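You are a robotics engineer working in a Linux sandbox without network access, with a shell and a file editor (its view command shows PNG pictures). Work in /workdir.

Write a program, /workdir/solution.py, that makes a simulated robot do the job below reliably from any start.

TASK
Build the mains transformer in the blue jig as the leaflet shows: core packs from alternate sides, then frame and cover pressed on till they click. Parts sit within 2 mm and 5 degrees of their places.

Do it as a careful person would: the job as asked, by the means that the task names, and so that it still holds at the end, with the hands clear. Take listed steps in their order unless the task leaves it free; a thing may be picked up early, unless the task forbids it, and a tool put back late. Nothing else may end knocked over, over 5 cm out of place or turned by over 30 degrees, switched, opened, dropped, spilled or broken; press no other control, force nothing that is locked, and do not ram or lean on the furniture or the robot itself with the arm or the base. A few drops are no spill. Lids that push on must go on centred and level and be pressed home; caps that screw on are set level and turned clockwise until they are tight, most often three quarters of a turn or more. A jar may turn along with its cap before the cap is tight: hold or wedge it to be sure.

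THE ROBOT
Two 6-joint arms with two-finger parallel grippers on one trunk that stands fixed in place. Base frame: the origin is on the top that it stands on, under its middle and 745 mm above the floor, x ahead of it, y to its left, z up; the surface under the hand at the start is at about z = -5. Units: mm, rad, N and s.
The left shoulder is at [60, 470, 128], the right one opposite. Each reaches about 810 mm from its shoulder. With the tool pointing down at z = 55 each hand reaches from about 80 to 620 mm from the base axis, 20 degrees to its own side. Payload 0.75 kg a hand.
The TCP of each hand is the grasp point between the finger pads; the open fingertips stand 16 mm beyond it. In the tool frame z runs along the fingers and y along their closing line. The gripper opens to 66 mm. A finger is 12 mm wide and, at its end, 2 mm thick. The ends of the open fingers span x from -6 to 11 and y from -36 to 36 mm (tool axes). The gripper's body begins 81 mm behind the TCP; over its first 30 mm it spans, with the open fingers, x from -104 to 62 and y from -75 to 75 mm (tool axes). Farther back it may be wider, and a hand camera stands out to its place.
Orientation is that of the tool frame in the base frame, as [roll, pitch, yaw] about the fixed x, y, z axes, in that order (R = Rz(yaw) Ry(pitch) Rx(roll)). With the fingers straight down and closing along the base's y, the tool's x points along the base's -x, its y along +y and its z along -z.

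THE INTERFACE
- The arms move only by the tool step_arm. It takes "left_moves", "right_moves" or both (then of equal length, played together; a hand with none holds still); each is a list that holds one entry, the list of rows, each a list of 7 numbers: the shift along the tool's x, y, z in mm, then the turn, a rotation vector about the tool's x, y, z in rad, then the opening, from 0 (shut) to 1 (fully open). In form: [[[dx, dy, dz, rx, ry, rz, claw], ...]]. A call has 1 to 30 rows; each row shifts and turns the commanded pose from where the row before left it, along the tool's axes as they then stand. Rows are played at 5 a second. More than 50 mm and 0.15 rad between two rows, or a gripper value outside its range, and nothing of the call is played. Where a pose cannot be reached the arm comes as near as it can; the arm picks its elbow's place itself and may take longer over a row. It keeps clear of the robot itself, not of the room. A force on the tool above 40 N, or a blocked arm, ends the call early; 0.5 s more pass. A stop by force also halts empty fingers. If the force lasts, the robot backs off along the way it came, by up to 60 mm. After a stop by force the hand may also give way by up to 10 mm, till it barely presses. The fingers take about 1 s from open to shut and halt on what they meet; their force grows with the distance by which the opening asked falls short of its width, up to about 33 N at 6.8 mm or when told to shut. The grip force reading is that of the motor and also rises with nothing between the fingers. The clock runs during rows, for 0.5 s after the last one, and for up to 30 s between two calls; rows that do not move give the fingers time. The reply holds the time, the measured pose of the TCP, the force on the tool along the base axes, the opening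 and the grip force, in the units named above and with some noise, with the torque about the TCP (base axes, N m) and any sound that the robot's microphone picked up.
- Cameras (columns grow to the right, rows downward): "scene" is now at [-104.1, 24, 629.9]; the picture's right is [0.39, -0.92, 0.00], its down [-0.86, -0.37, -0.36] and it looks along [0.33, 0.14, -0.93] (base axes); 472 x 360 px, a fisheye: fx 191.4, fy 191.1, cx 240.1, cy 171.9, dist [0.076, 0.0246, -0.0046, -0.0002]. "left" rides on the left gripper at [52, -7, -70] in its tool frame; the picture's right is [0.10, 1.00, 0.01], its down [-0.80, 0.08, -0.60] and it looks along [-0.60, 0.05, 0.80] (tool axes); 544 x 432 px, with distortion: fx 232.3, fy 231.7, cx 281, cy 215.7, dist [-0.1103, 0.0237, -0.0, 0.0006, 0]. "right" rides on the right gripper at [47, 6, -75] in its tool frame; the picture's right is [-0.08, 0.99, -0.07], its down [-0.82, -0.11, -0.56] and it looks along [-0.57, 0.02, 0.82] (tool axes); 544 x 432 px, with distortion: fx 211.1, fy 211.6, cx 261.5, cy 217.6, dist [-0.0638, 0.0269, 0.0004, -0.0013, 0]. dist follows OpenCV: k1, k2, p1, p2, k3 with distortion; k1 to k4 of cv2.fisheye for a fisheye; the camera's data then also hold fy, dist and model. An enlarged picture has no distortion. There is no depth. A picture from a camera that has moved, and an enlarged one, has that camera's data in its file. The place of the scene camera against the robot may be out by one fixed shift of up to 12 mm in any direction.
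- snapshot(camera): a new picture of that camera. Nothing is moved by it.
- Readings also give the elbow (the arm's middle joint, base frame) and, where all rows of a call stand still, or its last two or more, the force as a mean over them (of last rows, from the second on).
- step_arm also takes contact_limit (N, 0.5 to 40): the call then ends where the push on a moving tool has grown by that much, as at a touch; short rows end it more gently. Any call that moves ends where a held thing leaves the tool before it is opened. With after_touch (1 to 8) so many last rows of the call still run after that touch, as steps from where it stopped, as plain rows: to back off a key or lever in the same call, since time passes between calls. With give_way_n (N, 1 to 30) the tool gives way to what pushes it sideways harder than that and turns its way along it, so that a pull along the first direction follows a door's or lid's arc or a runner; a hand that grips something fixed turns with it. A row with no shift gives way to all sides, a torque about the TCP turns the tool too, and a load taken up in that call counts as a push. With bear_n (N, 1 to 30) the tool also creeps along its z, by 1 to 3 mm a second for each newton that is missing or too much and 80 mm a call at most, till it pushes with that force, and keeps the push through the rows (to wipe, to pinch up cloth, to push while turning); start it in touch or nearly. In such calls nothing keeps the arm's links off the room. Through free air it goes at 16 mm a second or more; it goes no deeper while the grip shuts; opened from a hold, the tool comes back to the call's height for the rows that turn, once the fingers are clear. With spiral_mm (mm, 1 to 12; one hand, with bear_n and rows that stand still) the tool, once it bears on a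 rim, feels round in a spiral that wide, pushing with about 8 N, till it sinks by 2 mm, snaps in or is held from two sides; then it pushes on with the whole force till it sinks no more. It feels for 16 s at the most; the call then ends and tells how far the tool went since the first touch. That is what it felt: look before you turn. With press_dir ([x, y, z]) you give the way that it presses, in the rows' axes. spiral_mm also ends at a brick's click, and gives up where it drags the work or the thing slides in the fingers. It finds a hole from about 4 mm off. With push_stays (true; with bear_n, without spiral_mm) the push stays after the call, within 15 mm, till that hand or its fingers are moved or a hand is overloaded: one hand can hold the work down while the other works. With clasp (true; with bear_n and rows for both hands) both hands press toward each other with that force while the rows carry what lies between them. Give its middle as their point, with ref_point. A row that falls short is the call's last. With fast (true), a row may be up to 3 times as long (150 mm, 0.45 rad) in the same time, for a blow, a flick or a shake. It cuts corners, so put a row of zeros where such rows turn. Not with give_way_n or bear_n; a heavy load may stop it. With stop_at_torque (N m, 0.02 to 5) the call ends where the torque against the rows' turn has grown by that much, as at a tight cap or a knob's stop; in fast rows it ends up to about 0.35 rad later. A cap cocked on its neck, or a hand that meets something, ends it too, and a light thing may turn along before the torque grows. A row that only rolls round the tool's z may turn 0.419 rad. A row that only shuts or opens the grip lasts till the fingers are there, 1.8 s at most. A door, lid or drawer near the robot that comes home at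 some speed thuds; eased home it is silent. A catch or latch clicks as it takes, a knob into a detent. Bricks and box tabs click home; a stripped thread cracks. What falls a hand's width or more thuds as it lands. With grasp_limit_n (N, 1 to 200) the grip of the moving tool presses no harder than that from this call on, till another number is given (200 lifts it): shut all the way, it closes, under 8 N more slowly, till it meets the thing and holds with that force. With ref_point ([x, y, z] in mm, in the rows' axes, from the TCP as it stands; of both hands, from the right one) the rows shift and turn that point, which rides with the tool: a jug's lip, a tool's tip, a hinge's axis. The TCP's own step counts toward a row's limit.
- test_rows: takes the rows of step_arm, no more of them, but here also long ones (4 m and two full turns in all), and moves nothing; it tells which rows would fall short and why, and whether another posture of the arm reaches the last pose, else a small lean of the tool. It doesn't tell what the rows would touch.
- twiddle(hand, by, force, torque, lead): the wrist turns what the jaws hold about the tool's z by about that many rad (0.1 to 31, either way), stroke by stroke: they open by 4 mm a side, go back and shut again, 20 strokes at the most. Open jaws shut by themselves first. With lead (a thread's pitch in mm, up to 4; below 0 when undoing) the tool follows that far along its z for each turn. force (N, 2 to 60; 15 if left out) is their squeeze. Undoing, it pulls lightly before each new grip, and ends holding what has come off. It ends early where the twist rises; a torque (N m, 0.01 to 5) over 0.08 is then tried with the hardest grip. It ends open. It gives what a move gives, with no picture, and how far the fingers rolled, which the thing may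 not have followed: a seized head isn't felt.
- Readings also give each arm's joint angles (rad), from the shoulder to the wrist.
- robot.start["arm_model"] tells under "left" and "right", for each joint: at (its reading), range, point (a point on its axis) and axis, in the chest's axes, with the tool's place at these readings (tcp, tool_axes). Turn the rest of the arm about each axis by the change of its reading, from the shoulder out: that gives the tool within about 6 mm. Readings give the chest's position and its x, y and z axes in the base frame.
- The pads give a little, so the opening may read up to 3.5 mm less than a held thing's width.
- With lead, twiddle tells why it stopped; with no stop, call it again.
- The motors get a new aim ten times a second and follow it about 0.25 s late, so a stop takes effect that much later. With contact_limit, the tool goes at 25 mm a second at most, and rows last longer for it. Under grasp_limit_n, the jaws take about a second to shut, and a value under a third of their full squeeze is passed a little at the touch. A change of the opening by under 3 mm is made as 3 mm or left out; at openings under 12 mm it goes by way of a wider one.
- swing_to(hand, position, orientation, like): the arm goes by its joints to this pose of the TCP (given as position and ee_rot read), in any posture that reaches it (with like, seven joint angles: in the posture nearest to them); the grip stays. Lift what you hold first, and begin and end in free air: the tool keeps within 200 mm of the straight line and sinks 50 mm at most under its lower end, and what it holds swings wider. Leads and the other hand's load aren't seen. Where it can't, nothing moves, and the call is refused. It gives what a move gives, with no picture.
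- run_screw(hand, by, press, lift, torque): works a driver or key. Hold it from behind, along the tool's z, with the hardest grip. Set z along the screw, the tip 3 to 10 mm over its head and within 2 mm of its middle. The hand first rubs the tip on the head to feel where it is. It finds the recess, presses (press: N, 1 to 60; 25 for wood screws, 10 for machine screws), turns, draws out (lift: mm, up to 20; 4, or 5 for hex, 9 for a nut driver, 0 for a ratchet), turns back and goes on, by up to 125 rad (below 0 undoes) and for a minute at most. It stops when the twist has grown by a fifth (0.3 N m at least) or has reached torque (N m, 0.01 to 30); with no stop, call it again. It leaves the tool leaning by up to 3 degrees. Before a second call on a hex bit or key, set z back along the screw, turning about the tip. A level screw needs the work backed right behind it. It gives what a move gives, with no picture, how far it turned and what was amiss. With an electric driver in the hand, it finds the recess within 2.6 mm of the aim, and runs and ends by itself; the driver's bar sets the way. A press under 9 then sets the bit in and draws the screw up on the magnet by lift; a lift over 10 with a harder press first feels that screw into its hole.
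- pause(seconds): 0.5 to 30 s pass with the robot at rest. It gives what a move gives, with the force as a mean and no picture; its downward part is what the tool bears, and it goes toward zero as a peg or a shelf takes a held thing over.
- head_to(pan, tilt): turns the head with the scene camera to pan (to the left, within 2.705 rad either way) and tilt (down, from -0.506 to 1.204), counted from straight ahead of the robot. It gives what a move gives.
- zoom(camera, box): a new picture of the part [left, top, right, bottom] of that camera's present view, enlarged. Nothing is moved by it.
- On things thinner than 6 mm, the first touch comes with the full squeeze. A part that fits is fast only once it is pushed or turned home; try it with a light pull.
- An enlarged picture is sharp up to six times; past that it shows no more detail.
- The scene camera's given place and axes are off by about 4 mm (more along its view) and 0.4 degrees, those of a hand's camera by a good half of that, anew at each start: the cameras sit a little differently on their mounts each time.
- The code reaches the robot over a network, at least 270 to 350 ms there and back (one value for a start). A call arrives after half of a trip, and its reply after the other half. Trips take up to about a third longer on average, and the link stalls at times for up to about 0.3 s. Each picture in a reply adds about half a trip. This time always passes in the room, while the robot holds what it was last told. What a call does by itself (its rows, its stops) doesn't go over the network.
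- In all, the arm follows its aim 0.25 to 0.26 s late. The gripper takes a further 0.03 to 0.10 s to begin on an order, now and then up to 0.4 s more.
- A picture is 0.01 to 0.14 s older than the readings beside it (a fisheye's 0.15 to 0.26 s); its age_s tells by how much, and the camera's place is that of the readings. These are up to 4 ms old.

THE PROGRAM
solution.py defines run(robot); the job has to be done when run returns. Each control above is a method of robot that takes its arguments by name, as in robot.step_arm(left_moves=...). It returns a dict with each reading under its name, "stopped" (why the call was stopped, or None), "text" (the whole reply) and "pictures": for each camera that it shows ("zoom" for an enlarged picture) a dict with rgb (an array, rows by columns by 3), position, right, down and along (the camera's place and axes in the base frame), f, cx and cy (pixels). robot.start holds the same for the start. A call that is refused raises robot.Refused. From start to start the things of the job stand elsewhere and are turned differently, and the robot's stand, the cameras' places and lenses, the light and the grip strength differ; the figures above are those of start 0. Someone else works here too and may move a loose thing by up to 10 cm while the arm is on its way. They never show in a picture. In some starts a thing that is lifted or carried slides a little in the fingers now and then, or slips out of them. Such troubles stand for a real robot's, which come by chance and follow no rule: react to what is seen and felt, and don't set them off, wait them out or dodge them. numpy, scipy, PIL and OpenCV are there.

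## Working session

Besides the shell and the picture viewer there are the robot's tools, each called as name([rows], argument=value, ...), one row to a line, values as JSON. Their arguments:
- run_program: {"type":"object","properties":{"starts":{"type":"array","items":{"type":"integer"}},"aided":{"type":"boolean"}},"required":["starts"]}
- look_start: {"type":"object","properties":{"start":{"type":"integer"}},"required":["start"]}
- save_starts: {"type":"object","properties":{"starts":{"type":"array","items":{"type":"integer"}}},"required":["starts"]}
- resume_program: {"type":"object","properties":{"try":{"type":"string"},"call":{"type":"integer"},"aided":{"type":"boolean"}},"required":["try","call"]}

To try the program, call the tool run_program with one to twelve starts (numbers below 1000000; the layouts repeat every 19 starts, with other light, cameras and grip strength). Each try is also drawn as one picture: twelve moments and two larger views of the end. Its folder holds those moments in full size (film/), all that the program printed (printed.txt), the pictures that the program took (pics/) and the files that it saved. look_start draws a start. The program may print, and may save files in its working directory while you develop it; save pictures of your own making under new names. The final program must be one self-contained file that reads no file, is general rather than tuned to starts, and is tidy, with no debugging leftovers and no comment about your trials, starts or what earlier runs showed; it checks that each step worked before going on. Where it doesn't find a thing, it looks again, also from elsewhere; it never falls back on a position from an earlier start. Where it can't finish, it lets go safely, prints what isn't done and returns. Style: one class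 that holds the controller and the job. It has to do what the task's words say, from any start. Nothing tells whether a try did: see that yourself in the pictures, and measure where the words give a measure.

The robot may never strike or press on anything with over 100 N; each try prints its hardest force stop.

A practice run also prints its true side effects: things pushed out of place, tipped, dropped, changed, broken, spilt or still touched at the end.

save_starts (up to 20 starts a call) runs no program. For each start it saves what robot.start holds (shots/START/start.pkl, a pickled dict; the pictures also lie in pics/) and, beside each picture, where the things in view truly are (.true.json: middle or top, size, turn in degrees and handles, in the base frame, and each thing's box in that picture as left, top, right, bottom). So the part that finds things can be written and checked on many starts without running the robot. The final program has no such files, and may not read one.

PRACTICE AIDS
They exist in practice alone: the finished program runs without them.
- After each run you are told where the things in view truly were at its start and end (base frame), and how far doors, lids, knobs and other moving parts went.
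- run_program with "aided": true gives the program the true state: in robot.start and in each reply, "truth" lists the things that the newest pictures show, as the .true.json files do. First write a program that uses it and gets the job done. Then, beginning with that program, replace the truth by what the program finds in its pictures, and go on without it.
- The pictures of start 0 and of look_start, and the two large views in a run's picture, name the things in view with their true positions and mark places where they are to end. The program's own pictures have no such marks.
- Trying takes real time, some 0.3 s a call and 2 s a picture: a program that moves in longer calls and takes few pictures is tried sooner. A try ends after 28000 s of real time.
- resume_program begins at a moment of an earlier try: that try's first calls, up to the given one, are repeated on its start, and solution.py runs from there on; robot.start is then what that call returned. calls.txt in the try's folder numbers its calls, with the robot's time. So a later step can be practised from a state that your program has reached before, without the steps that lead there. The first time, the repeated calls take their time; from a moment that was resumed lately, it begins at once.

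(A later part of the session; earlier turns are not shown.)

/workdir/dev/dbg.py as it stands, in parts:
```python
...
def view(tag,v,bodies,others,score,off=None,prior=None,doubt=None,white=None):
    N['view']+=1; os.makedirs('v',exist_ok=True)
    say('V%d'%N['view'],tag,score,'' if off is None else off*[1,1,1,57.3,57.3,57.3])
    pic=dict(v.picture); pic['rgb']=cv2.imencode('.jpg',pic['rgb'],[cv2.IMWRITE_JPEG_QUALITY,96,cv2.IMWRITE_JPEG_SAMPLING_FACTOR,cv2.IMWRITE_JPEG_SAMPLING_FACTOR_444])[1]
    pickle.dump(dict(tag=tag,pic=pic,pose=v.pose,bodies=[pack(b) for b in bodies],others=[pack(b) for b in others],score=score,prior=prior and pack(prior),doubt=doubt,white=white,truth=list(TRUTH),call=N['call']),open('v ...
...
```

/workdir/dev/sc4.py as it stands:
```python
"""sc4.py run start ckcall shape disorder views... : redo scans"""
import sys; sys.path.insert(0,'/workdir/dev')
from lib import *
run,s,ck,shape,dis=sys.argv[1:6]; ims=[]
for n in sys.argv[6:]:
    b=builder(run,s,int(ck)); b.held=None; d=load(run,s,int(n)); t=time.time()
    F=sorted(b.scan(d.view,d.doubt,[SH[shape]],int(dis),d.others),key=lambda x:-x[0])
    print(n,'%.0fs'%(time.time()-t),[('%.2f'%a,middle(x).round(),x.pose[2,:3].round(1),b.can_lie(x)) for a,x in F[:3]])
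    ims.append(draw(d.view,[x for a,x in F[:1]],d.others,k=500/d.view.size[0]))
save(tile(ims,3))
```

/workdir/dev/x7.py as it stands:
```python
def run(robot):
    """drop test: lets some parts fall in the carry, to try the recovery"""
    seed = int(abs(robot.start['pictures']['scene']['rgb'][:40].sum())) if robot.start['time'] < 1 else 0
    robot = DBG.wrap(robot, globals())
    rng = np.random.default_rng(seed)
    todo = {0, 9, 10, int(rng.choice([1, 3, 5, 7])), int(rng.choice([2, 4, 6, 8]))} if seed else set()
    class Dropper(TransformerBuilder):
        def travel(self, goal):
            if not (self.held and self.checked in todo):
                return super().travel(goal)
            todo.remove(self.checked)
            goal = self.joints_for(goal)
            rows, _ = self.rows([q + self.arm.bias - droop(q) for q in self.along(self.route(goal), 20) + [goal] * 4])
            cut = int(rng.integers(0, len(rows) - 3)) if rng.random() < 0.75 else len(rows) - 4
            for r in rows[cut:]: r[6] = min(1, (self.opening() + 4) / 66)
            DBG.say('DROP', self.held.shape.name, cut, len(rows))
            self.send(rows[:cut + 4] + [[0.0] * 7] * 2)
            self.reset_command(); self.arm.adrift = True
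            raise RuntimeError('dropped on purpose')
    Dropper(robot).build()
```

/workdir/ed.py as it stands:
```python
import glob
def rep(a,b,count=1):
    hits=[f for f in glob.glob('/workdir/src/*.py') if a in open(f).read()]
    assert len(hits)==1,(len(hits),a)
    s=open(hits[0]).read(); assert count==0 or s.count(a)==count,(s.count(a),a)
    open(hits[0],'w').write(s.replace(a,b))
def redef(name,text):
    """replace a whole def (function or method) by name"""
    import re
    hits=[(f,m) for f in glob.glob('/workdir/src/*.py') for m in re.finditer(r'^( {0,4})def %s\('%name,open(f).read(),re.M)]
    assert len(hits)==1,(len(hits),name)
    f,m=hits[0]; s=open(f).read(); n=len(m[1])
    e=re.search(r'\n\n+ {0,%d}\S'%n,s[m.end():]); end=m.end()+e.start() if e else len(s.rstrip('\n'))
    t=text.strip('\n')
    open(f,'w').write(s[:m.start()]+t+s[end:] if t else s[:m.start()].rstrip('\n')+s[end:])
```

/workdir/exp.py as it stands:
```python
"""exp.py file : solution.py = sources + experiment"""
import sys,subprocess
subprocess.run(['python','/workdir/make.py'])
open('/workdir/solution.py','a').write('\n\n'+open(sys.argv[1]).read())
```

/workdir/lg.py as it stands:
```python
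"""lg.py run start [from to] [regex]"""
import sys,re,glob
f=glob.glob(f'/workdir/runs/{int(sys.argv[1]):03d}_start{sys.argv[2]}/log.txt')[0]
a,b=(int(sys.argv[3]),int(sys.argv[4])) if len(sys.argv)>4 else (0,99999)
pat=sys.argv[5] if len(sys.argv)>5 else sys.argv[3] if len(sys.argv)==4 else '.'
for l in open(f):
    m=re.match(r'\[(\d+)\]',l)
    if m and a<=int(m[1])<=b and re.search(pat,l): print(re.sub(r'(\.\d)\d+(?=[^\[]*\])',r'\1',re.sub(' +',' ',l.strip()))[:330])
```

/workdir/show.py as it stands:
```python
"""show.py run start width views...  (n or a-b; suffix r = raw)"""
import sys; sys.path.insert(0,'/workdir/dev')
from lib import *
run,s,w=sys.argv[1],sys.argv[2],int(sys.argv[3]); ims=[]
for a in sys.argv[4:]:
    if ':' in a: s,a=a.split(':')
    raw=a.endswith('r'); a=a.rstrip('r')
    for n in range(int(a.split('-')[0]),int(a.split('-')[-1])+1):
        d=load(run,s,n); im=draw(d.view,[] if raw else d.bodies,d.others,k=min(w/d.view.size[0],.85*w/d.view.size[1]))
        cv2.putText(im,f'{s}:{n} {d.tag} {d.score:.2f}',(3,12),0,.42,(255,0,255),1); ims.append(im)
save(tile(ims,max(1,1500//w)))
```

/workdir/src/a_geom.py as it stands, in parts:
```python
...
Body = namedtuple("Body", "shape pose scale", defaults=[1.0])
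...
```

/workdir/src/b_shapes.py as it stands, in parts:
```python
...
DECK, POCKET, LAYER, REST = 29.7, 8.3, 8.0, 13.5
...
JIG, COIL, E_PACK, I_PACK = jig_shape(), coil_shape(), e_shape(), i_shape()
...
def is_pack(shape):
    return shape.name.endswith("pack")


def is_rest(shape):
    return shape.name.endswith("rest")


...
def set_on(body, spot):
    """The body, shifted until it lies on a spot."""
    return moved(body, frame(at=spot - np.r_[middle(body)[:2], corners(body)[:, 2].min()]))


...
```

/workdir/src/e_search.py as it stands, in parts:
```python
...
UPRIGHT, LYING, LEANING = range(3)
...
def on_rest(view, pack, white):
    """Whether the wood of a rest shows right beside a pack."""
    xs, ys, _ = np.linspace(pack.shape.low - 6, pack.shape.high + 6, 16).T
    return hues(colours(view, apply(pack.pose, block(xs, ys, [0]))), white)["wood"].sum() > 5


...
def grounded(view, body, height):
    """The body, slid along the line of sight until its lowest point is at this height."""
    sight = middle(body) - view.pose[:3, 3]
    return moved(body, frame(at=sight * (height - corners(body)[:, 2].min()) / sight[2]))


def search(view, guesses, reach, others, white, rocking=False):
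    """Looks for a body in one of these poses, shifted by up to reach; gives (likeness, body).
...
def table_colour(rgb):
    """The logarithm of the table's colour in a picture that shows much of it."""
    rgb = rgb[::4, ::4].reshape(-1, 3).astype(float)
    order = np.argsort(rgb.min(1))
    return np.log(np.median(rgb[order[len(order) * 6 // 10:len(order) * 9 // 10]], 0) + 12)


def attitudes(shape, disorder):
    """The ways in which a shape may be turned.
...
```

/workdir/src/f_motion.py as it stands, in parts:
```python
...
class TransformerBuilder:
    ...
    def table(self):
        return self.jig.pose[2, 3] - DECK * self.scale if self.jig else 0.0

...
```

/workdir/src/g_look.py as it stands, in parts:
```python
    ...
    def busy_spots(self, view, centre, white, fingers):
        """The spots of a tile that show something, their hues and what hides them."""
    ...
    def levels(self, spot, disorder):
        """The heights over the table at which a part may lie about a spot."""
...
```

```bash
cd /workdir && python - <<'EOF'
from ed import *
redef('scan','''
    def scan(self, view, centre, shapes, disorder, fingers=()):
        """Rates where parts might lie in one tile of the table.

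        A coil that lies on a flange may show nothing of its colour.
        """
        white, found = table_colour(view.picture["rgb"]), []
        for spot, hue, others in self.busy_spots(view, centre, white, fingers):
            for shape, level, how in itertools.product(
                    shapes, self.levels(spot, disorder), {min(disorder, LYING), disorder}):
                if hue[shape.hue].sum() < 15 and not (shape is COIL and how == LYING):
                    continue
                resting = is_pack(shape) and disorder < LEANING
                guesses = [set_on(Body(shape, pose, 1.0 if is_rest(shape) else self.scale),
                                  spot + (0, 0, level + REST * resting))
                           for pose in attitudes(shape, how)]
                for score, body in search(view, guesses, 42, others, white, how == LEANING):
                    if resting and not on_rest(view, body, white):
                        body = grounded(view, body, spot[2])
                    found.append((score, body))
        DBG.view('scan', view, [b for s, b in sorted(found, key=lambda f: -f[0]) if s > 0.5], fingers, max([s for s, b in found], default=0), doubt=centre)  # dbg
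        return found
''')
EOF
python dev/sc4.py 36 2 98 coil 2 32 34 66 67 68; python exp.py dev/x7.py
```

```text
32 7s [('0.64', array([ 83., 259.,  13.]), array([-1. , -0.1, -0.2]), np.True_), ('0.62', array([ 84., 258.,  11.]), array([-1., -0.,  0.]), np.True_), ('0.60', array([ 86., 260.,  16.]), array([-1. ,  0. ,  0.3]), np.True_)]
34 11s [('0.82', array([ 84., 258.,  11.]), array([-1.,  0.,  0.]), np.True_), ('0.72', array([ 82., 256.,  11.]), array([-1., -0.,  0.]), np.True_), ('0.67', array([ 85., 260.,  17.]), array([-1. , -0. , -0.2]), np.True_)]
66 2s [('0.66', array([ 80., 254.,  11.]), array([-1., -0.,  0.]), np.True_), ('0.62', array([ 78., 252.,  11.]), array([-1., -0.,  0.]), np.True_), ('0.54', array([ 75., 260.,  11.]), array([-1., -0., -0.]), np.True_)]
67 7s [('0.72', array([ 78., 257.,  16.]), array([-1. ,  0. ,  0.1]), np.True_), ('0.72', array([ 78., 257.,  15.]), array([-1. ,  0. ,  0.1]), np.True_), ('0.66', array([ 77., 256.,  11.]), array([-1.,  0.,  0.]), np.True_)]
68 2s [('0.41', array([116., 289.,  11.]), array([-1.,  0., -0.]), False), ('0.30', array([ 77., 251.,  24.]), array([ 0.,  0., -1.]), np.True_), ('0.20', array([-58., 208.,  11.]), array([-1.,  0.,  0.]), False)]
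2167 lines
```

run_program(starts=[40,41,42,43,44,45,46,47,48,49,50,51], aided=true)

```text
start 40: the program ran to its end; ended at 2921 s after 1232 calls; force stops 0; side effects: none; picture: runs/037_start40/film.png
truly, at the start (base frame, mm): mains coil middle [21.0, 337.0, 27.0], turned -144.0 degrees; e-shaped core pack middle [-17.0, -263.0, 16.0], turned 58.0 degrees; straight core pack middle [344.0, 81.0, 16.0], turned 144.0 degrees; e-shaped core pack middle [5.0, -174.0, 16.0], turned 64.0 degrees; straight core pack middle [405.0, 151.0, 16.0], turned 55.0 degrees; e-shaped core pack middle [-113.0, -211.0, 16.0], turned 64.0 degrees; straight core pack middle [305.0, 117.0, 16.0], turned -93.0 degrees; e-shaped core pack middle [-84.0, -139.0, 16.0], turned -32.0 degrees; straight core pack middle [348.0, 188.0, 16.0], turned 144.0 degrees; clamp frame middle [122.0, 307.0, 17.0], turned 51.0 degrees; terminal cover middle [303.0, 21.0, 7.0], turned 55.0 degrees; short pack rest middle [346.0, 134.0, 6.0], turned 54.0 degrees
truly, at the end (base frame, mm): mains coil middle [114.0, -59.0, 48.0], turned 60.0 degrees; e-shaped core pack middle [116.0, -55.0, 57.0], turned -120.0 degrees; straight core pack middle [106.0, -74.0, 57.0], turned -120.0 degrees; straight core pack middle [106.0, -74.0, 41.0], turned 60.0 degrees; straight core pack middle [122.0, -43.0, 33.0], turned 60.0 degrees; straight core pack middle [123.0, -43.0, 49.0], turned 60.0 degrees; clamp frame middle [114.0, -59.0, 46.0], turned -120.0 degrees; terminal cover middle [236.0, -67.0, 7.0], turned -46.0 degrees
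Mishap in step 1: dropped on purpose.
Mishap in step 2: the E pack slipped out of the fingers.
Mishap in step 4: dropped on purpose.
Mishap in step 7: dropped on purpose.
Mishap in step 10: dropped on purpose.
Mishap in step 11: dropped on purpose.
Mishap in step 11: no hand can take the cover.
Mishap in step 11: no hand can take the cover.
Mishap in step 11: the fingers did not close on the cover.
Mishap in step 11: no hand can take the cover.
Mishap in step 11: the cover would not go home.
Mishap in step 11: the cover would not go home.
Stopped, as too many tries have failed.  Not done: cover.

start 41: the program ran to its end; ended at 1626 s after 485 calls; force stops 0; side effects: none; picture: runs/037_start41/film.png
truly, at the start (base frame, mm): mains coil middle [218.0, 234.0, 22.0], turned 140.0 degrees; e-shaped core pack middle [504.0, 217.0, 11.0], turned 141.0 degrees; straight core pack middle [38.0, -212.0, 10.0], turned 41.0 degrees; e-shaped core pack middle [438.0, 271.0, 11.0], turned 141.0 degrees; straight core pack middle [93.0, -284.0, 10.0], turned -149.0 degrees; e-shaped core pack middle [453.0, 161.0, 11.0], turned 79.0 degrees; straight core pack middle [81.0, -175.0, 10.0], turned 41.0 degrees; e-shaped core pack middle [382.0, 202.0, 11.0], turned 52.0 degrees; straight core pack middle [137.0, -239.0, 10.0], turned 41.0 degrees; clamp frame middle [321.0, 301.0, 12.0], turned -83.0 degrees; terminal cover middle [493.0, 319.0, 1.0], turned 55.0 degrees; long pack rest middle [444.0, 208.0, 0.0], turned 141.0 degrees; short pack rest middle [88.0, -226.0, 0.0], turned -49.0 degrees
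truly, at the end (base frame, mm): mains coil middle [36.0, 80.0, 11.0], turned -121.0 degrees; e-shaped core pack middle [504.0, 217.0, 11.0], turned 141.0 degrees; e-shaped core pack middle [438.0, 271.0, 11.0], turned 141.0 degrees; e-shaped core pack middle [453.0, 161.0, 11.0], turned 79.0 degrees; e-shaped core pack middle [382.0, 202.0, 11.0], turned 52.0 degrees; clamp frame middle [321.0, 301.0, 12.0], turned -83.0 degrees; terminal cover middle [493.0, 319.0, 1.0], turned 55.0 degrees; long pack rest middle [444.0, 208.0, 0.0], turned 141.0 degrees
Mishap in step 1: dropped on purpose.
Mishap in step 1: no hand can take the coil.
Mishap in step 1: no hand can take the coil.
Mishap in step 1: no hand can take the coil.
Mishap in step 1: no hand can take the coil.
Mishap in step 1: there is no free way for the arm.
Stopped, as no coil can be found.  Not done: coil, E pack, I pack, E pack, I pack, E pack, I pack, E pack, I pack, frame, cover.

start 42: the program ran to its end; ended at 2588 s after 1058 calls; force stops 0; side effects: none; picture: runs/037_start42/film.png
truly, at the start (base frame, mm): mains coil middle [260.0, 96.0, 24.0], turned -100.0 degrees; e-shaped core pack middle [2.0, -293.0, 15.0], turned 13.0 degrees; straight core pack middle [77.0, 84.0, 15.0], turned 145.0 degrees; e-shaped core pack middle [-48.0, -223.0, 15.0], turned -110.0 degrees; straight core pack middle [126.0, 154.0, 15.0], turned 145.0 degrees; e-shaped core pack middle [-53.0, -335.0, 15.0], turned 124.0 degrees; straight core pack middle [30.0, 117.0, 15.0], turned 145.0 degrees; e-shaped core pack middle [-97.0, -266.0, 15.0], turned 93.0 degrees; straight core pack middle [79.0, 187.0, 15.0], turned 145.0 degrees; clamp frame middle [269.0, 228.0, 15.0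], turned 12.0 degrees; terminal cover middle [186.0, -88.0, 5.0], turned 80.0 degrees
truly, at the end (base frame, mm): mains coil middle [99.0, -80.0, 44.0], turned 81.0 degrees; e-shaped core pack middle [98.0, -85.0, 30.0], turned 81.0 degrees; straight core pack middle [97.0, -97.0, 37.0], turned -98.0 degrees; e-shaped core pack middle [99.0, -85.0, 45.0], turned 82.0 degrees; straight core pack middle [96.0, -97.0, 52.0], turned 81.0 degrees; e-shaped core pack middle [99.0, -76.0, 37.0], turned -99.0 degrees; straight core pack middle [101.0, -63.0, 45.0], turned -99.0 degrees; e-shaped core pack middle [100.0, -76.0, 52.0], turned -99.0 degrees; straight core pack middle [101.0, -63.0, 30.0], turned -99.0 degrees; clamp frame middle [112.0, -72.0, 59.0], turned 83.0 degrees; terminal cover middle [186.0, -88.0, 5.0], turned 80.0 degrees
Mishap in step 1: dropped on purpose.
Mishap in step 2: dropped on purpose.
Mishap in step 2: stopped in row 7 (right hand): the held thing left the tool; the commanded pose is now the measured one.
Mishap in step 4: there is no free way for the arm.
Mishap in step 7: dropped on purpose.
Mishap in step 10: dropped on purpose.
Mishap in step 10: no hand can take the frame.
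Mishap in step 10: a pose was out of reach.
Mishap in step 10: a pose was out of reach.
Mishap in step 10: a pose was out of reach.
Mishap in step 10: a pose was out of reach.
Mishap in step 10: a pose was out of reach.
Mishap in step 10: a pose was out of reach.
Mishap in step 10: a pose was out of reach.
Mishap in step 10: a pose was out of reach.
Mishap in step 10: a pose was out of reach.
Mishap in step 10: a pose was out of reach.
Mishap in step 10: a pose was out of reach.
Mishap in step 10: a pose was out of reach.
Stopped, as too many tries have failed.  Not done: frame, cover.

start 43: the program ran to its end; ended at 2006 s after 928 calls; force stops 0; side effects: none; picture: runs/037_start43/film.png
truly, at the start (base frame, mm): mains coil middle [448.0, 331.0, 19.0], turned 3.0 degrees; e-shaped core pack middle [72.0, -297.0, 9.0], turned -71.0 degrees; straight core pack middle [248.0, 176.0, 9.0], turned 175.0 degrees; e-shaped core pack middle [151.0, -282.0, 9.0], turned 109.0 degrees; straight core pack middle [246.0, 254.0, 9.0], turned -105.0 degrees; e-shaped core pack middle [44.0, -235.0, 9.0], turned 22.0 degrees; straight core pack middle [192.0, 181.0, 9.0], turned 82.0 degrees; e-shaped core pack middle [126.0, -202.0, 9.0], turned 22.0 degrees; straight core pack middle [199.0, 265.0, 9.0], turned 175.0 degrees; clamp frame middle [221.0, -79.0, 9.0], turned -140.0 degrees; terminal cover middle [116.0, 130.0, -1.0], turned -104.0 degrees; short pack rest middle [223.0, 220.0, -2.0], turned 85.0 degrees; long pack rest middle [100.0, -262.0, -2.0], turned 22.0 degrees
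truly, at the end (base frame, mm): mains coil middle [142.0, -2.0, 41.0], turned 56.0 degrees; straight core pack middle [132.0, -17.0, 49.0], turned 56.0 degrees; e-shaped core pack middle [145.0, 2.0, 49.0], turned -124.0 degrees; straight core pack middle [152.0, 13.0, 41.0], turned 56.0 degrees; clamp frame middle [142.0, -2.0, 39.0], turned -124.0 degrees; terminal cover middle [142.0, -2.0, 70.0], turned -124.0 degrees; short pack rest middle [222.0, 220.0, -2.0], turned 84.0 degrees; long pack rest middle [100.0, -262.0, -2.0], turned 22.0 degrees
Mishap in step 1: dropped on purpose.
Mishap in step 6: dropped on purpose.
Mishap in step 7: dropped on purpose.
Mishap in step 10: dropped on purpose.
Mishap in step 11: dropped on purpose.
The transformer is built; the frame and the cover have clicked.

start 44: the program ran to its end; ended at 2167 s after 1016 calls; force stops 0; side effects: none; picture: runs/037_start44/film.png
truly, at the start (base frame, mm): mains coil middle [128.0, 197.0, 29.0], turned -57.0 degrees; e-shaped core pack middle [354.0, 418.0, 16.0], turned -136.0 degrees; straight core pack middle [109.0, 21.0, 17.0], turned -20.0 degrees; e-shaped core pack middle [290.0, 365.0, 16.0], turned 57.0 degrees; straight core pack middle [80.0, -59.0, 17.0], turned -20.0 degrees; e-shaped core pack middle [417.0, 353.0, 16.0], turned -136.0 degrees; straight core pack middle [163.0, 2.0, 17.0], turned -20.0 degrees; e-shaped core pack middle [355.0, 293.0, 16.0], turned -136.0 degrees; straight core pack middle [133.0, -78.0, 17.0], turned -20.0 degrees; clamp frame middle [-48.0, 150.0, 18.0], turned 2.0 degrees; terminal cover middle [289.0, -110.0, 7.0], turned -115.0 degrees; leaflet middle [442.0, 132.0, 136.0], turned -126.0 degrees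; long pack rest middle [356.0, 357.0, 6.0], turned -136.0 degrees; short pack rest middle [121.0, -28.0, 6.0], turned -110.0 degrees
truly, at the end (base frame, mm): mains coil middle [232.0, 179.0, 52.0], turned 56.0 degrees; e-shaped core pack middle [229.0, 175.0, 44.0], turned 56.0 degrees; e-shaped core pack middle [234.0, 183.0, 36.0], turned -124.0 degrees; e-shaped core pack middle [235.0, 183.0, 53.0], turned -124.0 degrees; straight core pack middle [82.0, 160.0, 4.0], turned -45.0 degrees; e-shaped core pack middle [230.0, 175.0, 61.0], turned 56.0 degrees; clamp frame middle [-48.0, 150.0, 18.0], turned 2.0 degrees; terminal cover middle [289.0, -110.0, 7.0], turned -115.0 degrees; long pack rest middle [356.0, 357.0, 6.0], turned -136.0 degrees; leaflet middle [442.0, 132.0, 136.0], turned -126.0 degrees
Mishap in step 1: dropped on purpose.
Mishap in step 1: a pose was out of reach.
Mishap in step 3: dropped on purpose.
Mishap in step 8: dropped on purpose.
Mishap in step 9: the fingers did not close on the I pack.
Stopped, as too many tries have failed.  Not done: I pack, frame, cover.

start 45: the program ran to its end; ended at 3579 s after 1177 calls; force stops 0; side effects: ei e0 is still touched; ei i2 was dropped, not set down; picture: runs/037_start45/film.png
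truly, at the start (base frame, mm): mains coil middle [121.0, 87.0, 18.0], turned 62.0 degrees; e-shaped core pack middle [-48.0, -262.0, 8.0], turned 72.0 degrees; straight core pack middle [286.0, 81.0, 8.0], turned -145.0 degrees; e-shaped core pack middle [-31.0, -180.0, 8.0], turned -7.0 degrees; straight core pack middle [360.0, 128.0, 8.0], turned 66.0 degrees; e-shaped core pack middle [-147.0, -231.0, 8.0], turned -8.0 degrees; straight core pack middle [257.0, 116.0, 8.0], turned 124.0 degrees; e-shaped core pack middle [-107.0, -153.0, 8.0], turned 72.0 degrees; straight core pack middle [329.0, 164.0, 8.0], turned 124.0 degrees; clamp frame middle [73.0, 144.0, 8.0], turned -169.0 degrees; terminal cover middle [216.0, 252.0, -2.0], turned -64.0 degrees; short pack rest middle [309.0, 116.0, -2.0], turned 34.0 degrees
truly, at the end (base frame, mm): mains coil middle [82.0, -50.0, 38.0], turned -120.0 degrees; e-shaped core pack middle [-1.0, -60.0, 17.0], turned 6.0 degrees; straight core pack middle [75.0, -66.0, 31.0], turned -120.0 degrees; e-shaped core pack middle [80.0, -53.0, 23.0], turned 60.0 degrees; straight core pack middle [91.0, -35.0, 38.0], turned -120.0 degrees; e-shaped core pack middle [85.0, -47.0, 31.0], turned -121.0 degrees; straight core pack middle [167.0, -14.0, 0.0], turned -118.0 degrees; e-shaped core pack middle [80.0, -54.0, 38.0], turned 60.0 degrees; straight core pack middle [91.0, -34.0, 23.0], turned 60.0 degrees; clamp frame middle [73.0, 144.0, 8.0], turned -169.0 degrees; terminal cover middle [216.0, 252.0, -2.0], turned -64.0 degrees
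Mishap in step 1: dropped on purpose.
Mishap in step 4: dropped on purpose.
Mishap in step 5: dropped on purpose.
Mishap in step 8: there is no free way for the arm.
Stopped, as too many tries have failed.  Not done: E pack, I pack, frame, cover.

start 46: the program ran to its end; ended at 2671 s after 1173 calls; force stops 0; side effects: none; picture: runs/037_start46/film.png
truly, at the start (base frame, mm): mains coil middle [242.0, 180.0, 20.0], turned 170.0 degrees; e-shaped core pack middle [-198.0, -282.0, 10.0], turned 167.0 degrees; straight core pack middle [252.0, -94.0, 10.0], turned 154.0 degrees; e-shaped core pack middle [-123.0, -226.0, 10.0], turned 28.0 degrees; straight core pack middle [303.0, -22.0, 10.0], turned -41.0 degrees; e-shaped core pack middle [-241.0, -187.0, 10.0], turned 28.0 degrees; straight core pack middle [202.0, -69.0, 10.0], turned 154.0 degrees; e-shaped core pack middle [-178.0, -130.0, 10.0], turned 123.0 degrees; straight core pack middle [238.0, 7.0, 10.0], turned 154.0 degrees; clamp frame middle [59.0, -284.0, 10.0], turned 61.0 degrees; terminal cover middle [138.0, -131.0, 0.0], turned 141.0 degrees; short pack rest middle [245.0, -44.0, -1.0], turned 64.0 degrees
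truly, at the end (base frame, mm): mains coil middle [34.0, -99.0, 40.0], turned 45.0 degrees; e-shaped core pack middle [37.0, -96.0, 48.0], turned -136.0 degrees; straight core pack middle [46.0, -86.0, 25.0], turned -135.0 degrees; straight core pack middle [21.0, -110.0, 33.0], turned -135.0 degrees; straight core pack middle [21.0, -111.0, 48.0], turned -135.0 degrees; e-shaped core pack middle [30.0, -102.0, 41.0], turned 45.0 degrees; straight core pack middle [46.0, -86.0, 41.0], turned -135.0 degrees; clamp frame middle [34.0, -99.0, 39.0], turned 45.0 degrees; terminal cover middle [34.0, -99.0, 69.0], turned -135.0 degrees
Mishap in step 1: dropped on purpose.
Mishap in step 2: dropped on purpose.
Mishap in step 3: dropped on purpose.
Mishap in step 9: the fingers did not close on the I pack.
Mishap in step 10: dropped on purpose.
Mishap in step 11: dropped on purpose.
The transformer is built; the frame and the cover have clicked.

start 47: the program ran to its end; ended at 2949 s after 1359 calls; force stops 0; side effects: none; picture: runs/037_start47/film.png
truly, at the start (base frame, mm): mains coil middle [217.0, -64.0, 29.0], turned 39.0 degrees; e-shaped core pack middle [7.0, 141.0, 17.0], turned 45.0 degrees; straight core pack middle [84.0, -248.0, 17.0], turned -64.0 degrees; e-shaped core pack middle [70.0, 205.0, 17.0], turned 45.0 degrees; straight core pack middle [8.0, -285.0, 17.0], turned -64.0 degrees; e-shaped core pack middle [-71.0, 209.0, 17.0], turned -43.0 degrees; straight core pack middle [108.0, -298.0, 17.0], turned -64.0 degrees; e-shaped core pack middle [14.0, 268.0, 17.0], turned -71.0 degrees; straight core pack middle [43.0, -343.0, 17.0], turned -64.0 degrees; clamp frame middle [285.0, -134.0, 18.0], turned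 4.0 degrees; terminal cover middle [128.0, 149.0, 7.0], turned -37.0 degrees; short pack rest middle [58.0, -291.0, 6.0], turned -154.0 degrees
truly, at the end (base frame, mm): mains coil middle [135.0, -84.0, 52.0], turned -92.0 degrees; clamp frame middle [135.0, -84.0, 50.0], turned -92.0 degrees; terminal cover middle [197.0, -238.0, 7.0], turned -45.0 degrees; short pack rest middle [58.0, -291.0, 6.0], turned -154.0 degrees
Mishap in step 1: dropped on purpose.
Mishap in step 1: stopped in row 5 (right hand): the held thing left the tool; the commanded pose is now the measured one.
Mishap in step 1: stopped in row 4 (right hand): the held thing left the tool; the commanded pose is now the measured one.
Mishap in step 4: dropped on purpose.
Mishap in step 6: the E pack would not go home.
Mishap in step 9: dropped on purpose.
Mishap in step 10: dropped on purpose.
Mishap in step 11: dropped on purpose.
Mishap in step 11: no hand can take the cover.
Mishap in step 11: the cover has shifted in the fingers.
Mishap in step 11: the cover would not go home.
Mishap in step 11: the cover would not go home.
Mishap in step 11: the cover would not go home.
Mishap in step 11: the cover would not go home.
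Mishap in step 11: the cover would not go home.
Mishap in step 11: the cover would not go home.
Mishap in step 11: the cover has shifted in the fingers.
Stopped, as too many tries have failed.  Not done: cover.

start 48: the program ran to its end; ended at 1363 s after 655 calls; force stops 0; side effects: none; picture: runs/037_start48/film.png
truly, at the start (base frame, mm): mains coil middle [177.0, 154.0, 21.0], turned 106.0 degrees; e-shaped core pack middle [-87.0, -244.0, 9.0], turned 46.0 degrees; straight core pack middle [247.0, -12.0, 9.0], turned 139.0 degrees; e-shaped core pack middle [-29.0, -184.0, 9.0], turned 46.0 degrees; straight core pack middle [315.0, 55.0, 9.0], turned -120.0 degrees; e-shaped core pack middle [-143.0, -187.0, 9.0], turned 82.0 degrees; straight core pack middle [211.0, 18.0, 9.0], turned 65.0 degrees; e-shaped core pack middle [-108.0, -110.0, 9.0], turned -85.0 degrees; straight core pack middle [260.0, 93.0, 9.0], turned 139.0 degrees; clamp frame middle [364.0, -50.0, 10.0], turned 118.0 degrees; terminal cover middle [258.0, 195.0, -1.0], turned 140.0 degrees; short pack rest middle [253.0, 40.0, -2.0], turned 49.0 degrees
truly, at the end (base frame, mm): 
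Mishap in step 1: dropped on purpose.
Mishap in step 1: the coil would not go home.
Mishap in step 1: the coil would not go home.
Mishap in step 1: the coil would not go home.
Mishap in step 2: the E pack would not go home.
Mishap in step 2: the E pack would not go home.
Mishap in step 2: the E pack would not go home.
Mishap in step 2: the E pack would not go home.
Mishap in step 2: the E pack would not go home.
Mishap in step 2: the E pack would not go home.
Mishap in step 2: the E pack would not go home.
Mishap in step 2: the E pack would not go home.
Mishap in step 2: the E pack would not go home.
Mishap in step 2: the E pack would not go home.
Mishap in step 2: the E pack would not go home.
Stopped, as too many tries have failed.  Not done: E pack, I pack, E pack, I pack, E pack, I pack, E pack, I pack, frame, cover.

start 49: the program ran to its end; ended at 2143 s after 1018 calls; force stops 0; side effects: none; picture: runs/037_start49/film.png
truly, at the start (base frame, mm): mains coil middle [282.0, 81.0, 23.0], turned 26.0 degrees; e-shaped core pack middle [42.0, -344.0, 13.0], turned 78.0 degrees; straight core pack middle [60.0, 175.0, 13.0], turned 20.0 degrees; e-shaped core pack middle [60.0, -256.0, 13.0], turned 78.0 degrees; straight core pack middle [105.0, 257.0, 13.0], turned 145.0 degrees; e-shaped core pack middle [-50.0, -325.0, 13.0], turned 78.0 degrees; straight core pack middle [7.0, 219.0, 13.0], turned 145.0 degrees; e-shaped core pack middle [-32.0, -238.0, 13.0], turned 78.0 degrees; clamp frame middle [308.0, -66.0, 13.0], turned -176.0 degrees; terminal cover middle [172.0, 97.0, 3.0], turned -129.0 degrees; short pack rest middle [56.0, 238.0, 3.0], turned 55.0 degrees
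truly, at the end (base frame, mm): mains coil middle [148.0, -83.0, 43.0], turned 84.0 degrees; e-shaped core pack middle [149.0, -78.0, 51.0], turned -96.0 degrees; straight core pack middle [147.0, -99.0, 51.0], turned -96.0 degrees; e-shaped core pack middle [148.0, -87.0, 44.0], turned 84.0 degrees; clamp frame middle [148.0, -83.0, 41.0], turned -96.0 degrees; terminal cover middle [148.0, -83.0, 71.0], turned -97.0 degrees
Mishap in step 1: dropped on purpose.
Mishap in step 6: dropped on purpose.
Mishap in step 9: dropped on purpose.
Mishap in step 10: dropped on purpose.
Mishap in step 11: dropped on purpose.
The transformer is built; the frame and the cover have clicked.

start 50: the program ran to its end; ended at 2683 s after 1242 calls; force stops 0; side effects: none; picture: runs/037_start50/film.png
truly, at the start (base frame, mm): mains coil middle [333.0, 210.0, 25.0], turned -122.0 degrees; e-shaped core pack middle [132.0, -299.0, 13.0], turned -128.0 degrees; straight core pack middle [156.0, 174.0, 13.0], turned -179.0 degrees; e-shaped core pack middle [155.0, -213.0, 13.0], turned 75.0 degrees; straight core pack middle [155.0, 259.0, 13.0], turned -179.0 degrees; e-shaped core pack middle [69.0, -275.0, 13.0], turned -18.0 degrees; straight core pack middle [88.0, 169.0, 13.0], turned -32.0 degrees; e-shaped core pack middle [68.0, -198.0, 13.0], turned -122.0 degrees; straight core pack middle [98.0, 258.0, 13.0], turned -179.0 degrees; clamp frame middle [227.0, 18.0, 14.0], turned -10.0 degrees; terminal cover middle [225.0, 442.0, 3.0], turned -164.0 degrees; short pack rest middle [127.0, 216.0, 2.0], turned 91.0 degrees; long pack rest middle [98.0, -245.0, 2.0], turned 75.0 degrees
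truly, at the end (base frame, mm): 
Mishap in step 1: dropped on purpose.
Mishap in step 4: dropped on purpose.
Mishap in step 7: dropped on purpose.
Mishap in step 10: dropped on purpose.
Mishap in step 11: dropped on purpose.
Mishap in step 11: the cover would not go home.
Mishap in step 11: the cover would not go home.
Mishap in step 11: the cover has shifted in the fingers.
Mishap in step 11: the cover would not go home.
Mishap in step 11: the cover would not go home.
Mishap in step 11: the cover would not go home.
Mishap in step 11: the cover would not go home.
Mishap in step 11: the cover would not go home.
Mishap in step 11: the cover would not go home.
Stopped, as too many tries have failed.  Not done: cover.

start 51: the program ran to its end; ended at 4718 s after 1608 calls; force stops 1, the hardest at 40 N; side effects: none; picture: runs/037_start51/film.png
truly, at the start (base frame, mm): mains coil middle [152.0, -140.0, 19.0], turned -115.0 degrees; e-shaped core pack middle [-44.0, -331.0, 8.0], turned 53.0 degrees; straight core pack middle [154.0, 22.0, 8.0], turned 133.0 degrees; e-shaped core pack middle [9.0, -262.0, 8.0], turned -158.0 degrees; straight core pack middle [220.0, 82.0, 8.0], turned 133.0 degrees; e-shaped core pack middle [-102.0, -287.0, 8.0], turned -143.0 degrees; straight core pack middle [114.0, 66.0, 8.0], turned 133.0 degrees; e-shaped core pack middle [-70.0, -210.0, 8.0], turned -90.0 degrees; straight core pack middle [179.0, 126.0, 8.0], turned 133.0 degrees; clamp frame middle [347.0, 42.0, 8.0], turned -61.0 degrees; terminal cover middle [251.0, 230.0, -2.0], turned -46.0 degrees; short pack rest middle [167.0, 74.0, -3.0], turned 43.0 degrees
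truly, at the end (base frame, mm): mains coil middle [82.0, -90.0, 40.0], turned -137.0 degrees; clamp frame middle [82.0, -90.0, 38.0], turned -137.0 degrees; terminal cover middle [163.0, -171.0, -2.0], turned -44.0 degrees
Mishap in step 1: dropped on purpose.
Mishap in step 4: dropped on purpose.
Mishap in step 7: dropped on purpose.
Mishap in step 10: dropped on purpose.
Mishap in step 10: there is no free way for the arm.
Mishap in step 10: there is no free way for the arm.
Mishap in step 11: dropped on purpose.
Mishap in step 11: the cover has shifted in the fingers.
Mishap in step 11: no hand can take the cover.
Mishap in step 11: the fingers did not close on the cover.
Mishap in step 11: stopped in row 3 (right hand): the force on the tool passed its limit at 40 N (the readings are from after the stop); the commanded pose is now the measured one.
Mishap in step 11: the fingers did not close on the cover.
Mishap in step 11: no hand can take the cover.
Stopped, as too many tries have failed.  Not done: cover.
```

```bash
cd /workdir; for s in 40 47 50 51; do echo == $s; n=$(python lg.py 37 $s 'DROP cover' | sed 's/\[\([0-9]*\)\].*/\1/'); python lg.py 37 $s $n $((n+75)) 'V[0-9]+ (scan|match cover)|found|plan|MISHAP|closed|DROP' | cut -c1-130 | head -24; done
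```

```text
== 40
[983] V240 match cover 0.990 [-0.2 -0.1 -0.0 -0.6 -0.6 0.1]
[983] DROP cover 6 18
[985] MISHAP dropped on purpose
[991] V241 scan 0.967
[991] found cover 0.967 [224.8 17.4 2.2] -104.036 [-0. 0. -1.]
[991] plan 13.147 right [224.8 17.4 9.7] [-0. -0.8 -0.6] 61 [ 251.2 -133.7 16.9]
[995] V242 match cover 0.982 [-6.9 1.2 4.7 -0.0 -0.0 -0.2]
[999] V243 match cover 0.941 [ 0.5 -0.0 -0.3 0.2 0.7 -0.0]
[1004] closed 28.100 28.930 32.900 [ 0.4 -0.7 -0.3]
[1007] V244 match cover 0.997 [ 0. 0.0 0.3 -0.1 -0.1 0.1]
[1019] plan 5.240 left [236.4 -68.6 16.8] [-0. -0.7 0.6] 40 [ 245.9 -128.4 0.5 ]
[1026] V245 match cover 0.980 [ 1.2 -1.2 0.0 0.0 -0.1 -2.5]
[1030] V246 match cover 0.972 [-0.0 0.8 0.5 -0.1 -0.0 -0.3 ]
[1039] closed 28.100 28.928 32.300 [ 0.6 -0.4 0.3]
[1042] V247 match cover 0.752 [-0.1 -0.5 5.0 1.6 0.4 0.1]
[1042] V248 match cover 0.892 [ 0.8 -8.3 -0.0 -5.4 0.7 -0.3 ]
[1057] plan 0.130 left [235.4 -61.9 0.4 ] [-1. 0. -0.] 50 None
== 47
[1004] V259 match cover 0.991 [-0.1 0.1 -0.1 0.1 -0.1 0.1]
[1004] DROP cover 10 20
[1006] MISHAP dropped on purpose
[1015] V260 scan 0.680
[1020] V261 scan 0.669
[1023] V262 scan 0.713
[1023] found cover 0.713 [113.7 84.0 8.1] 133.878 [-0. 0. 1.]
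[1023] plan 0.070 right [113.7 84.0 0.0] [-1. 0. -0.] 26 None
[1028] V263 match cover 0.893 [ 2.0 -5.5 -19.0 0.2 0.2 -0.3]
[1033] V264 scan 0.961
[1033] found cover 0.961 [111.2 84.2 8.4] 43.327 [ 0. -0. 1.]
[1033] MISHAP no hand can take the cover
[1033] plan 0.272 right [111.2 84.2 0.3] [-0. -1. -0.] 28 None
[1039] V265 match cover 0.985 [0.0 0.1 0.7 0.1 0.1 0.2]
[1043] V266 match cover 0.965 [ 0.3 -0.2 0.1 -0.2 -0.2 -0.0]
[1049] closed 30.600 31.419 26.700 [-0.1 -0.0 0.1]
[1052] V267 match cover 0.764 [ 1.4 -0.5 -5.0 -1.1 -1.0 0.1]
[1052] V268 match cover 0.778 [-0.6 0.6 -1.2 4.6 4.1 0.4]
[1056] V269 match cover 0.686 [-0.1 0.0 -0.6 -0.1 -0.6 -0.1]
[1056] V270 match cover 0.690 [-0.9 0.0 -1.8 0.6 3.3 -0.6]
[1061] V272 match cover 0.678 [-0.0 -0.2 -0.4 0.3 -0.1 -0.2]
[1061] V273 match cover 0.744 [ -8.6 0.5 -11.4 -0.9 -4.4 -0.7]
[1061] MISHAP the cover has shifted in the fingers
[1075] plan 0.002 right [ 5.1 -174.6 0.3] [-0. -1. -0.] 20 None
== 50
[815] V227 match cover 0.995 [-0.1 0.0 0.0 0.0 -0.2 0.1]
[815] DROP cover 3 39
[817] MISHAP dropped on purpose
[823] V228 scan 0.987
[823] found cover 0.987 [234.9 434.2 1.4] 0.000 [ 0. 0. -1.]
[823] plan 11.480 left [234.9 434.2 9.2] [-0. -0.7 -0.6] 59 [285. 252.8 12.1]
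[827] V229 match cover 0.987 [ 0.1 0.5 2.2 0.0 -0.0 -0.3]
[831] V230 match cover 0.985 [ 0.1 -0.5 0.1 -0.1 -0.0 0.0]
[834] closed 29.500 30.502 29.800 [-0.9 0.2 0.7]
[837] V231 match cover 0.972 [ 0.1 -0.1 -0.7 2.5 0.2 0.2]
[849] plan 5.061 left [285.8 182.3 13.3] [ 0. 0.7 -0.7] 39 [355. 105. -5.0]
[853] V232 match cover 0.996 [ 2.0 1.0 -0.2 -0.0 -0.0 -0.3 ]
[857] V233 match cover 0.979 [ 0.1 -0.2 1.1 0.3 -0.0 -0.0]
[863] closed 29.500 30.500 29.600 [-0.1 0.4 -0.4]
[866] V234 match cover 0.968 [-0.2 0.6 -1.3 1.0 -0.1 0.1]
[877] plan 0.007 left [285.6 173.7 -3.9] [-0. 1. -0.] 38 None
[882] V235 match cover 0.985 [ 0.7 3.8 -0.3 -0.0 0.0 0.0]
[886] V236 match cover 0.977 [ 0.1 -0.4 0.5 0.3 0.0 0. ]
== 51
[1379] V386 match cover 0.995 [-0.2 0.3 -0.2 -0.2 0.0 0.0]
[1379] DROP cover 9 17
[1381] MISHAP dropped on purpose
[1387] V387 scan 0.923
[1387] found cover 0.827 [292.3 80.0 -11.5] 90.000 [-0. -0. -1.]
[1387] plan 15.938 left [292.3 80.0 -4.0] [-1. 0. -0.0] 51 [285. -35. 4.8]
[1391] V388 match cover 0.984 [-0.7 -2.4 6.4 0.2 0.3 0.4]
[1395] V389 match cover 0.980 [ 0.0 -0.0 0.5 0.1 0.3 -0.0]
[1406] closed 31.800 33.066 33.100 [ 0.1 -0.2 -0.2]
[1409] V390 match cover 0.992 [ 0.4 -0.3 -0.0 0.0 -0.0 -0.0]
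[1422] plan 11.340 left [285.2 -35.3 5.6] [-0.7 0. -0.6] 61 [355. -97.5 5.2]
[1426] V391 match cover 0.987 [-0.4 -1.0 -3.9 0.0 0.0 -0.0]
[1430] V392 match cover 0.980 [ 0.4 -0.0 0.5 0.4 -0.1 0.0]
[1434] closed 32.200 33.060 32.900 [-0.1 -0.2 0.0]
[1437] V393 match cover 0.990 [-0.3 -0.3 0.1 0.5 -0.5 -0.4]
[1448] plan 5.493 right [276.4 21.0 5.2] [ 0.7 -0. -0.7] 40 [ 153.8 -162.6 -9.2]
[1453] V394 match cover 0.988 [-1.8 -0.1 -2.8 -0.2 0.1 -0.3]
```

```bash
cd /workdir && python show.py 37 40 375 241r 243r 246r 47:263 264 266r 50:228r 230r 233r 51:387r 389r 392r
```

```text
(no output)
```

View /workdir/pics/m.png

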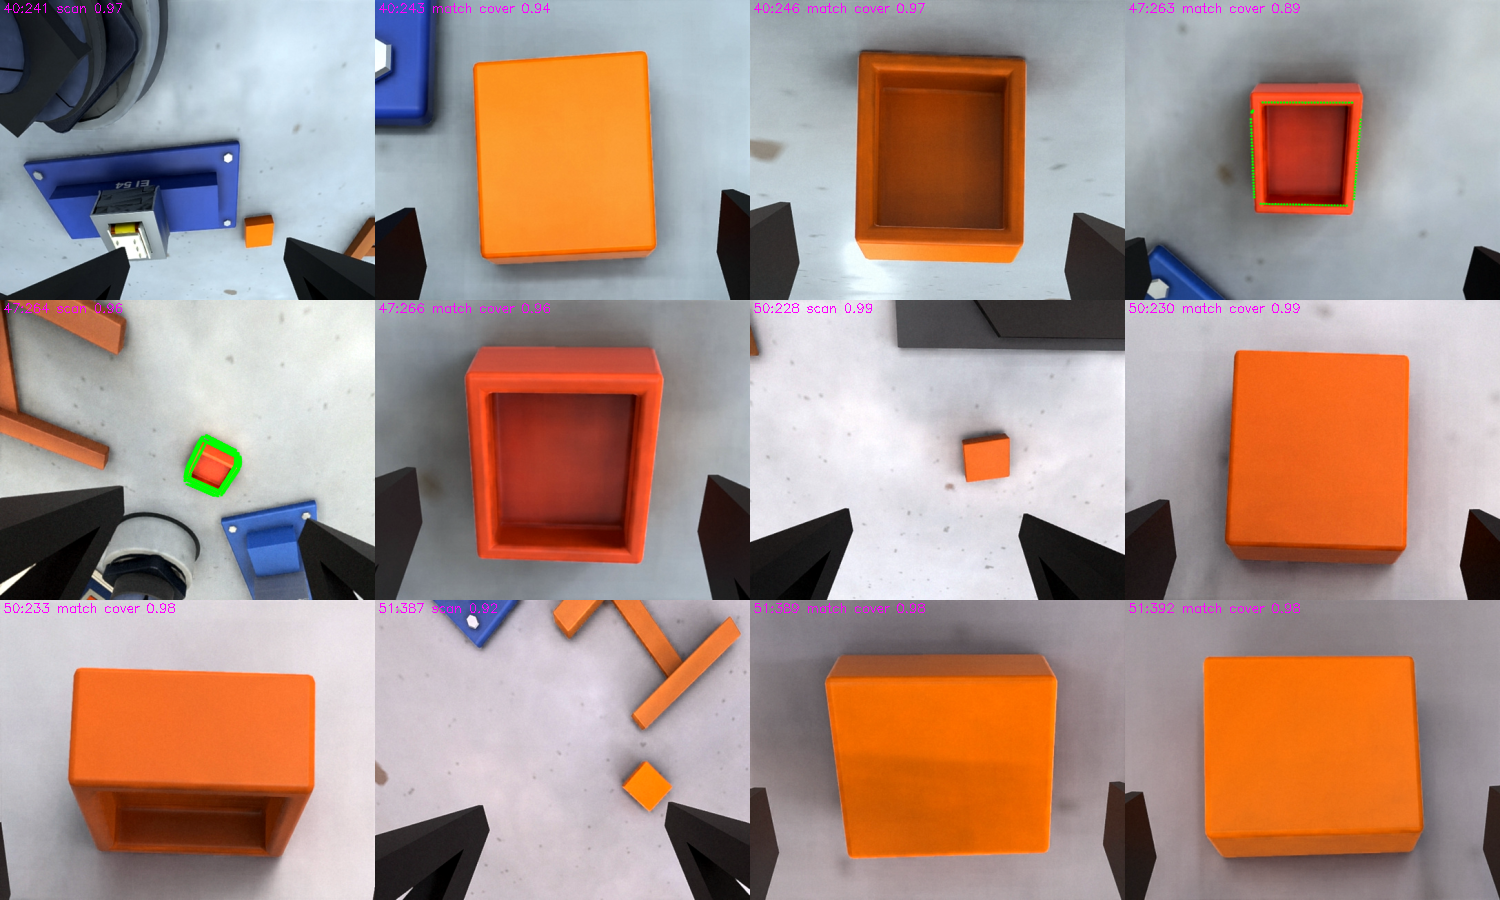

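```bash
cd /workdir && for s in 48 41; do echo == $s; n=$(python lg.py 37 $s 'DROP coil' | sed 's/\[\([0-9]*\)\].*/\1/'); python lg.py 37 $s $n $((n+420)) 'V[0-9]+ (scan 0.[4-9]|match coil)|found|plan|MISHAP|closed|DROP' | cut -c1-130 | head -26; done
```

```text
== 48
[94] V31 match coil 0.890 [ 0.3 -0.1 0.5 0.0 -0.0 -0.1 ]
[94] DROP coil 28 32
[97] MISHAP dropped on purpose
[105] V32 scan 0.775
[105] found coil 0.775 [ 58.8 -43.8 30.3] -136.826 [-0.0 -0.1 0.9]
[105] plan 2.528 right [ 57.8 -39.2 3.1] [-0. -1. 0.1] 34 [ 215. -175. -7.0]
[109] V33 match coil 0.699 [-0.8 -3.2 0.9 -2. 2.1 0.6]
[113] V34 match coil 0.745 [-2.1 -0.5 -0.9 -0.8 1.2 0.6]
[120] closed 26.700 27.429 32.200 [-0.3 -0.3 0.3]
[123] V35 match coil 0.721 [-0.5 0.5 -0.2 0.1 0.0 0.1]
[123] V36 match coil 0.736 [-1.7 1.5 -1.8 1.7 2.2 0.2]
[135] plan 0.000 right [ 215.5 -174.8 -7.4] [-0. 1. -0.] 34 None
[139] V37 match coil 0.827 [ 0.6 -1.2 2.8 0.0 0.0 -0.1 ]
[143] V38 match coil 0.808 [ 0.1 0.0 1.4 0.3 -0.2 0.0]
[146] closed 26.700 27.441 32.100 [-0.4 0.0 -0.0]
[149] V39 match coil 0.744 [-0.3 0.4 0.3 0.2 -0.1 0.0]
[149] V40 match coil 0.735 [-0.3 0.4 0.3 0.2 -0.1 0.1]
[152] V41 match coil 0.800 [-0.1 -0.0 -0.9 0.9 0.2 0.3]
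[157] V43 match coil 0.806 [ 0.0 -0.0 -0.0 -0.1 0.3 -0.2]
[176] V45 match coil 0.790 [ 0.1 -0.1 0.0 -0.3 -0.2 -0.0]
[176] V46 match coil 0.807 [ 0.0 -0.1 0.1 -0.4 -0.1 -0.0]
[178] MISHAP the coil would not go home
[183] V48 match coil 0.784 [ 0.1 -0.2 -0.3 0.2 -0.4 0.1]
[183] V49 match coil 0.791 [ 0.1 -0.3 -0.3 0.2 -0.4 0.1]
[188] V51 match coil 0.816 [ 0.0 -0.1 0.3 -0.1 0.2 0. ]
[208] V53 match coil 0.811 [-0.0 0.1 -0.0 -0.2 0.1 -0.4]
== 41
[89] V30 match coil 0.893 [-0.5 -0.8 0.3 -0.1 -0.0 0.1]
[89] DROP coil 17 21
[91] MISHAP dropped on purpose
[97] V31 scan 0.482
[102] V33 scan 0.669
[102] found coil 0.669 [ 50.6 116.0 6.5] 120.186 [-1. 0. -0.]
[102] plan 6.150 left [64.4 92.2 6.5] [ 0.5 -0. 0.8] 27 [355. 105. -7.0]
[106] V34 match coil 0.843 [ 1.5 -1.4 -0.6 -0.1 -0.3 0.3]
[106] V35 match coil 0.835 [ 0.1 -0.3 0.3 -0.0 -0.1 -0.0]
[106] V36 match coil 0.838 [ 0.4 -0.6 -0.0 -0.1 -0.2 -0.0]
[110] V37 match coil 0.879 [ 0.3 0.1 0.6 -0.1 -0.0 -0.0]
[117] closed 35.700 34.723 32.600 [-0.2 2.0 -0.8]
[120] V38 match coil 0.802 [-0.5 0.4 -0.1 0.2 -0.3 -0.1]
[128] plan 0.000 left [ 76.5 102.6 -7.2] [-0. -1. -0.] 42 None
[132] V39 match coil 0.372 [ 22.3 -20.5 -3.8 0.1 -0.0 8.9]
[136] V40 scan 0.686
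[140] V41 scan 0.455
[143] V42 scan 0.864
[143] found coil 0.864 [106.8 74.5 10.7] -121.029 [-0. 1. -0.]
[143] plan 4.804 left [130.3 60.3 10.7] [-0. -0.7 0.7] 34 [145. 175. -7.0]
[147] V43 match coil 0.405 [-3.9 1.7 0.4 0.2 0.4 -0.6]
[151] V44 scan 0.427
[153] V45 scan 0.551
[156] V46 scan 0.847
[156] found coil 0.847 [33.0 80.6 10.7] -120.890 [-0. 1. 0.]
[156] plan 11.592 left [56.6 66.5 10.7] [-0. -0.4 0.8] 14 [117.5 175. 10.9]
```

```bash
cd /workdir && python show.py 37 48 375 32r 33 38 41:33r 35 36 37 38 39 42 43 46; python lg.py 37 41 156 330 'V[0-9]+ (scan 0.[4-9]|match coil)|found|plan|MISHAP|closed|DROP' | cut -c1-130 | head -30
```

```text
[156] V46 scan 0.847
[156] found coil 0.847 [33.0 80.6 10.7] -120.890 [-0. 1. 0.]
[156] plan 11.592 left [56.6 66.5 10.7] [-0. -0.4 0.8] 14 [117.5 175. 10.9]
[160] V47 match coil 0.855 [ 0.4 -0.1 -0.0 -0.3 0.3 0.1]
[160] V48 match coil 0.853 [-0.1 -0.0 0.0 -0.1 0.1 -0.0]
[160] V49 match coil 0.691 [ 0.5 -0.2 -0.7 0.1 0.3 -0.0]
[166] V51 scan 0.503
[170] V52 scan 0.815
[170] found coil 0.815 [33.5 80.5 10.6] -120.925 [-0. 1. 0.]
[170] MISHAP no hand can take the coil
[175] V54 scan 0.502
[179] V55 scan 0.665
[182] V56 scan 0.843
[182] found coil 0.843 [33.5 79.9 10.8] -122.019 [-0. 1. 0.]
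[182] MISHAP no hand can take the coil
[186] V57 scan 0.582
[189] V58 scan 0.501
[192] V59 scan 0.864
[192] found coil 0.864 [33.4 80.1 10.6] -121.422 [ 0. 1. -0.]
[192] MISHAP no hand can take the coil
[195] V60 scan 0.622
[197] V61 scan 0.511
[200] V62 scan 0.915
[200] found coil 0.915 [33.1 80.4 10.6] -120.741 [ 0. 1. -0.]
[200] MISHAP no hand can take the coil
[203] V63 scan 0.639
[206] V64 scan 0.523
[209] V65 scan 0.847
[212] V66 scan 0.791
[223] V70 scan 0.438
```

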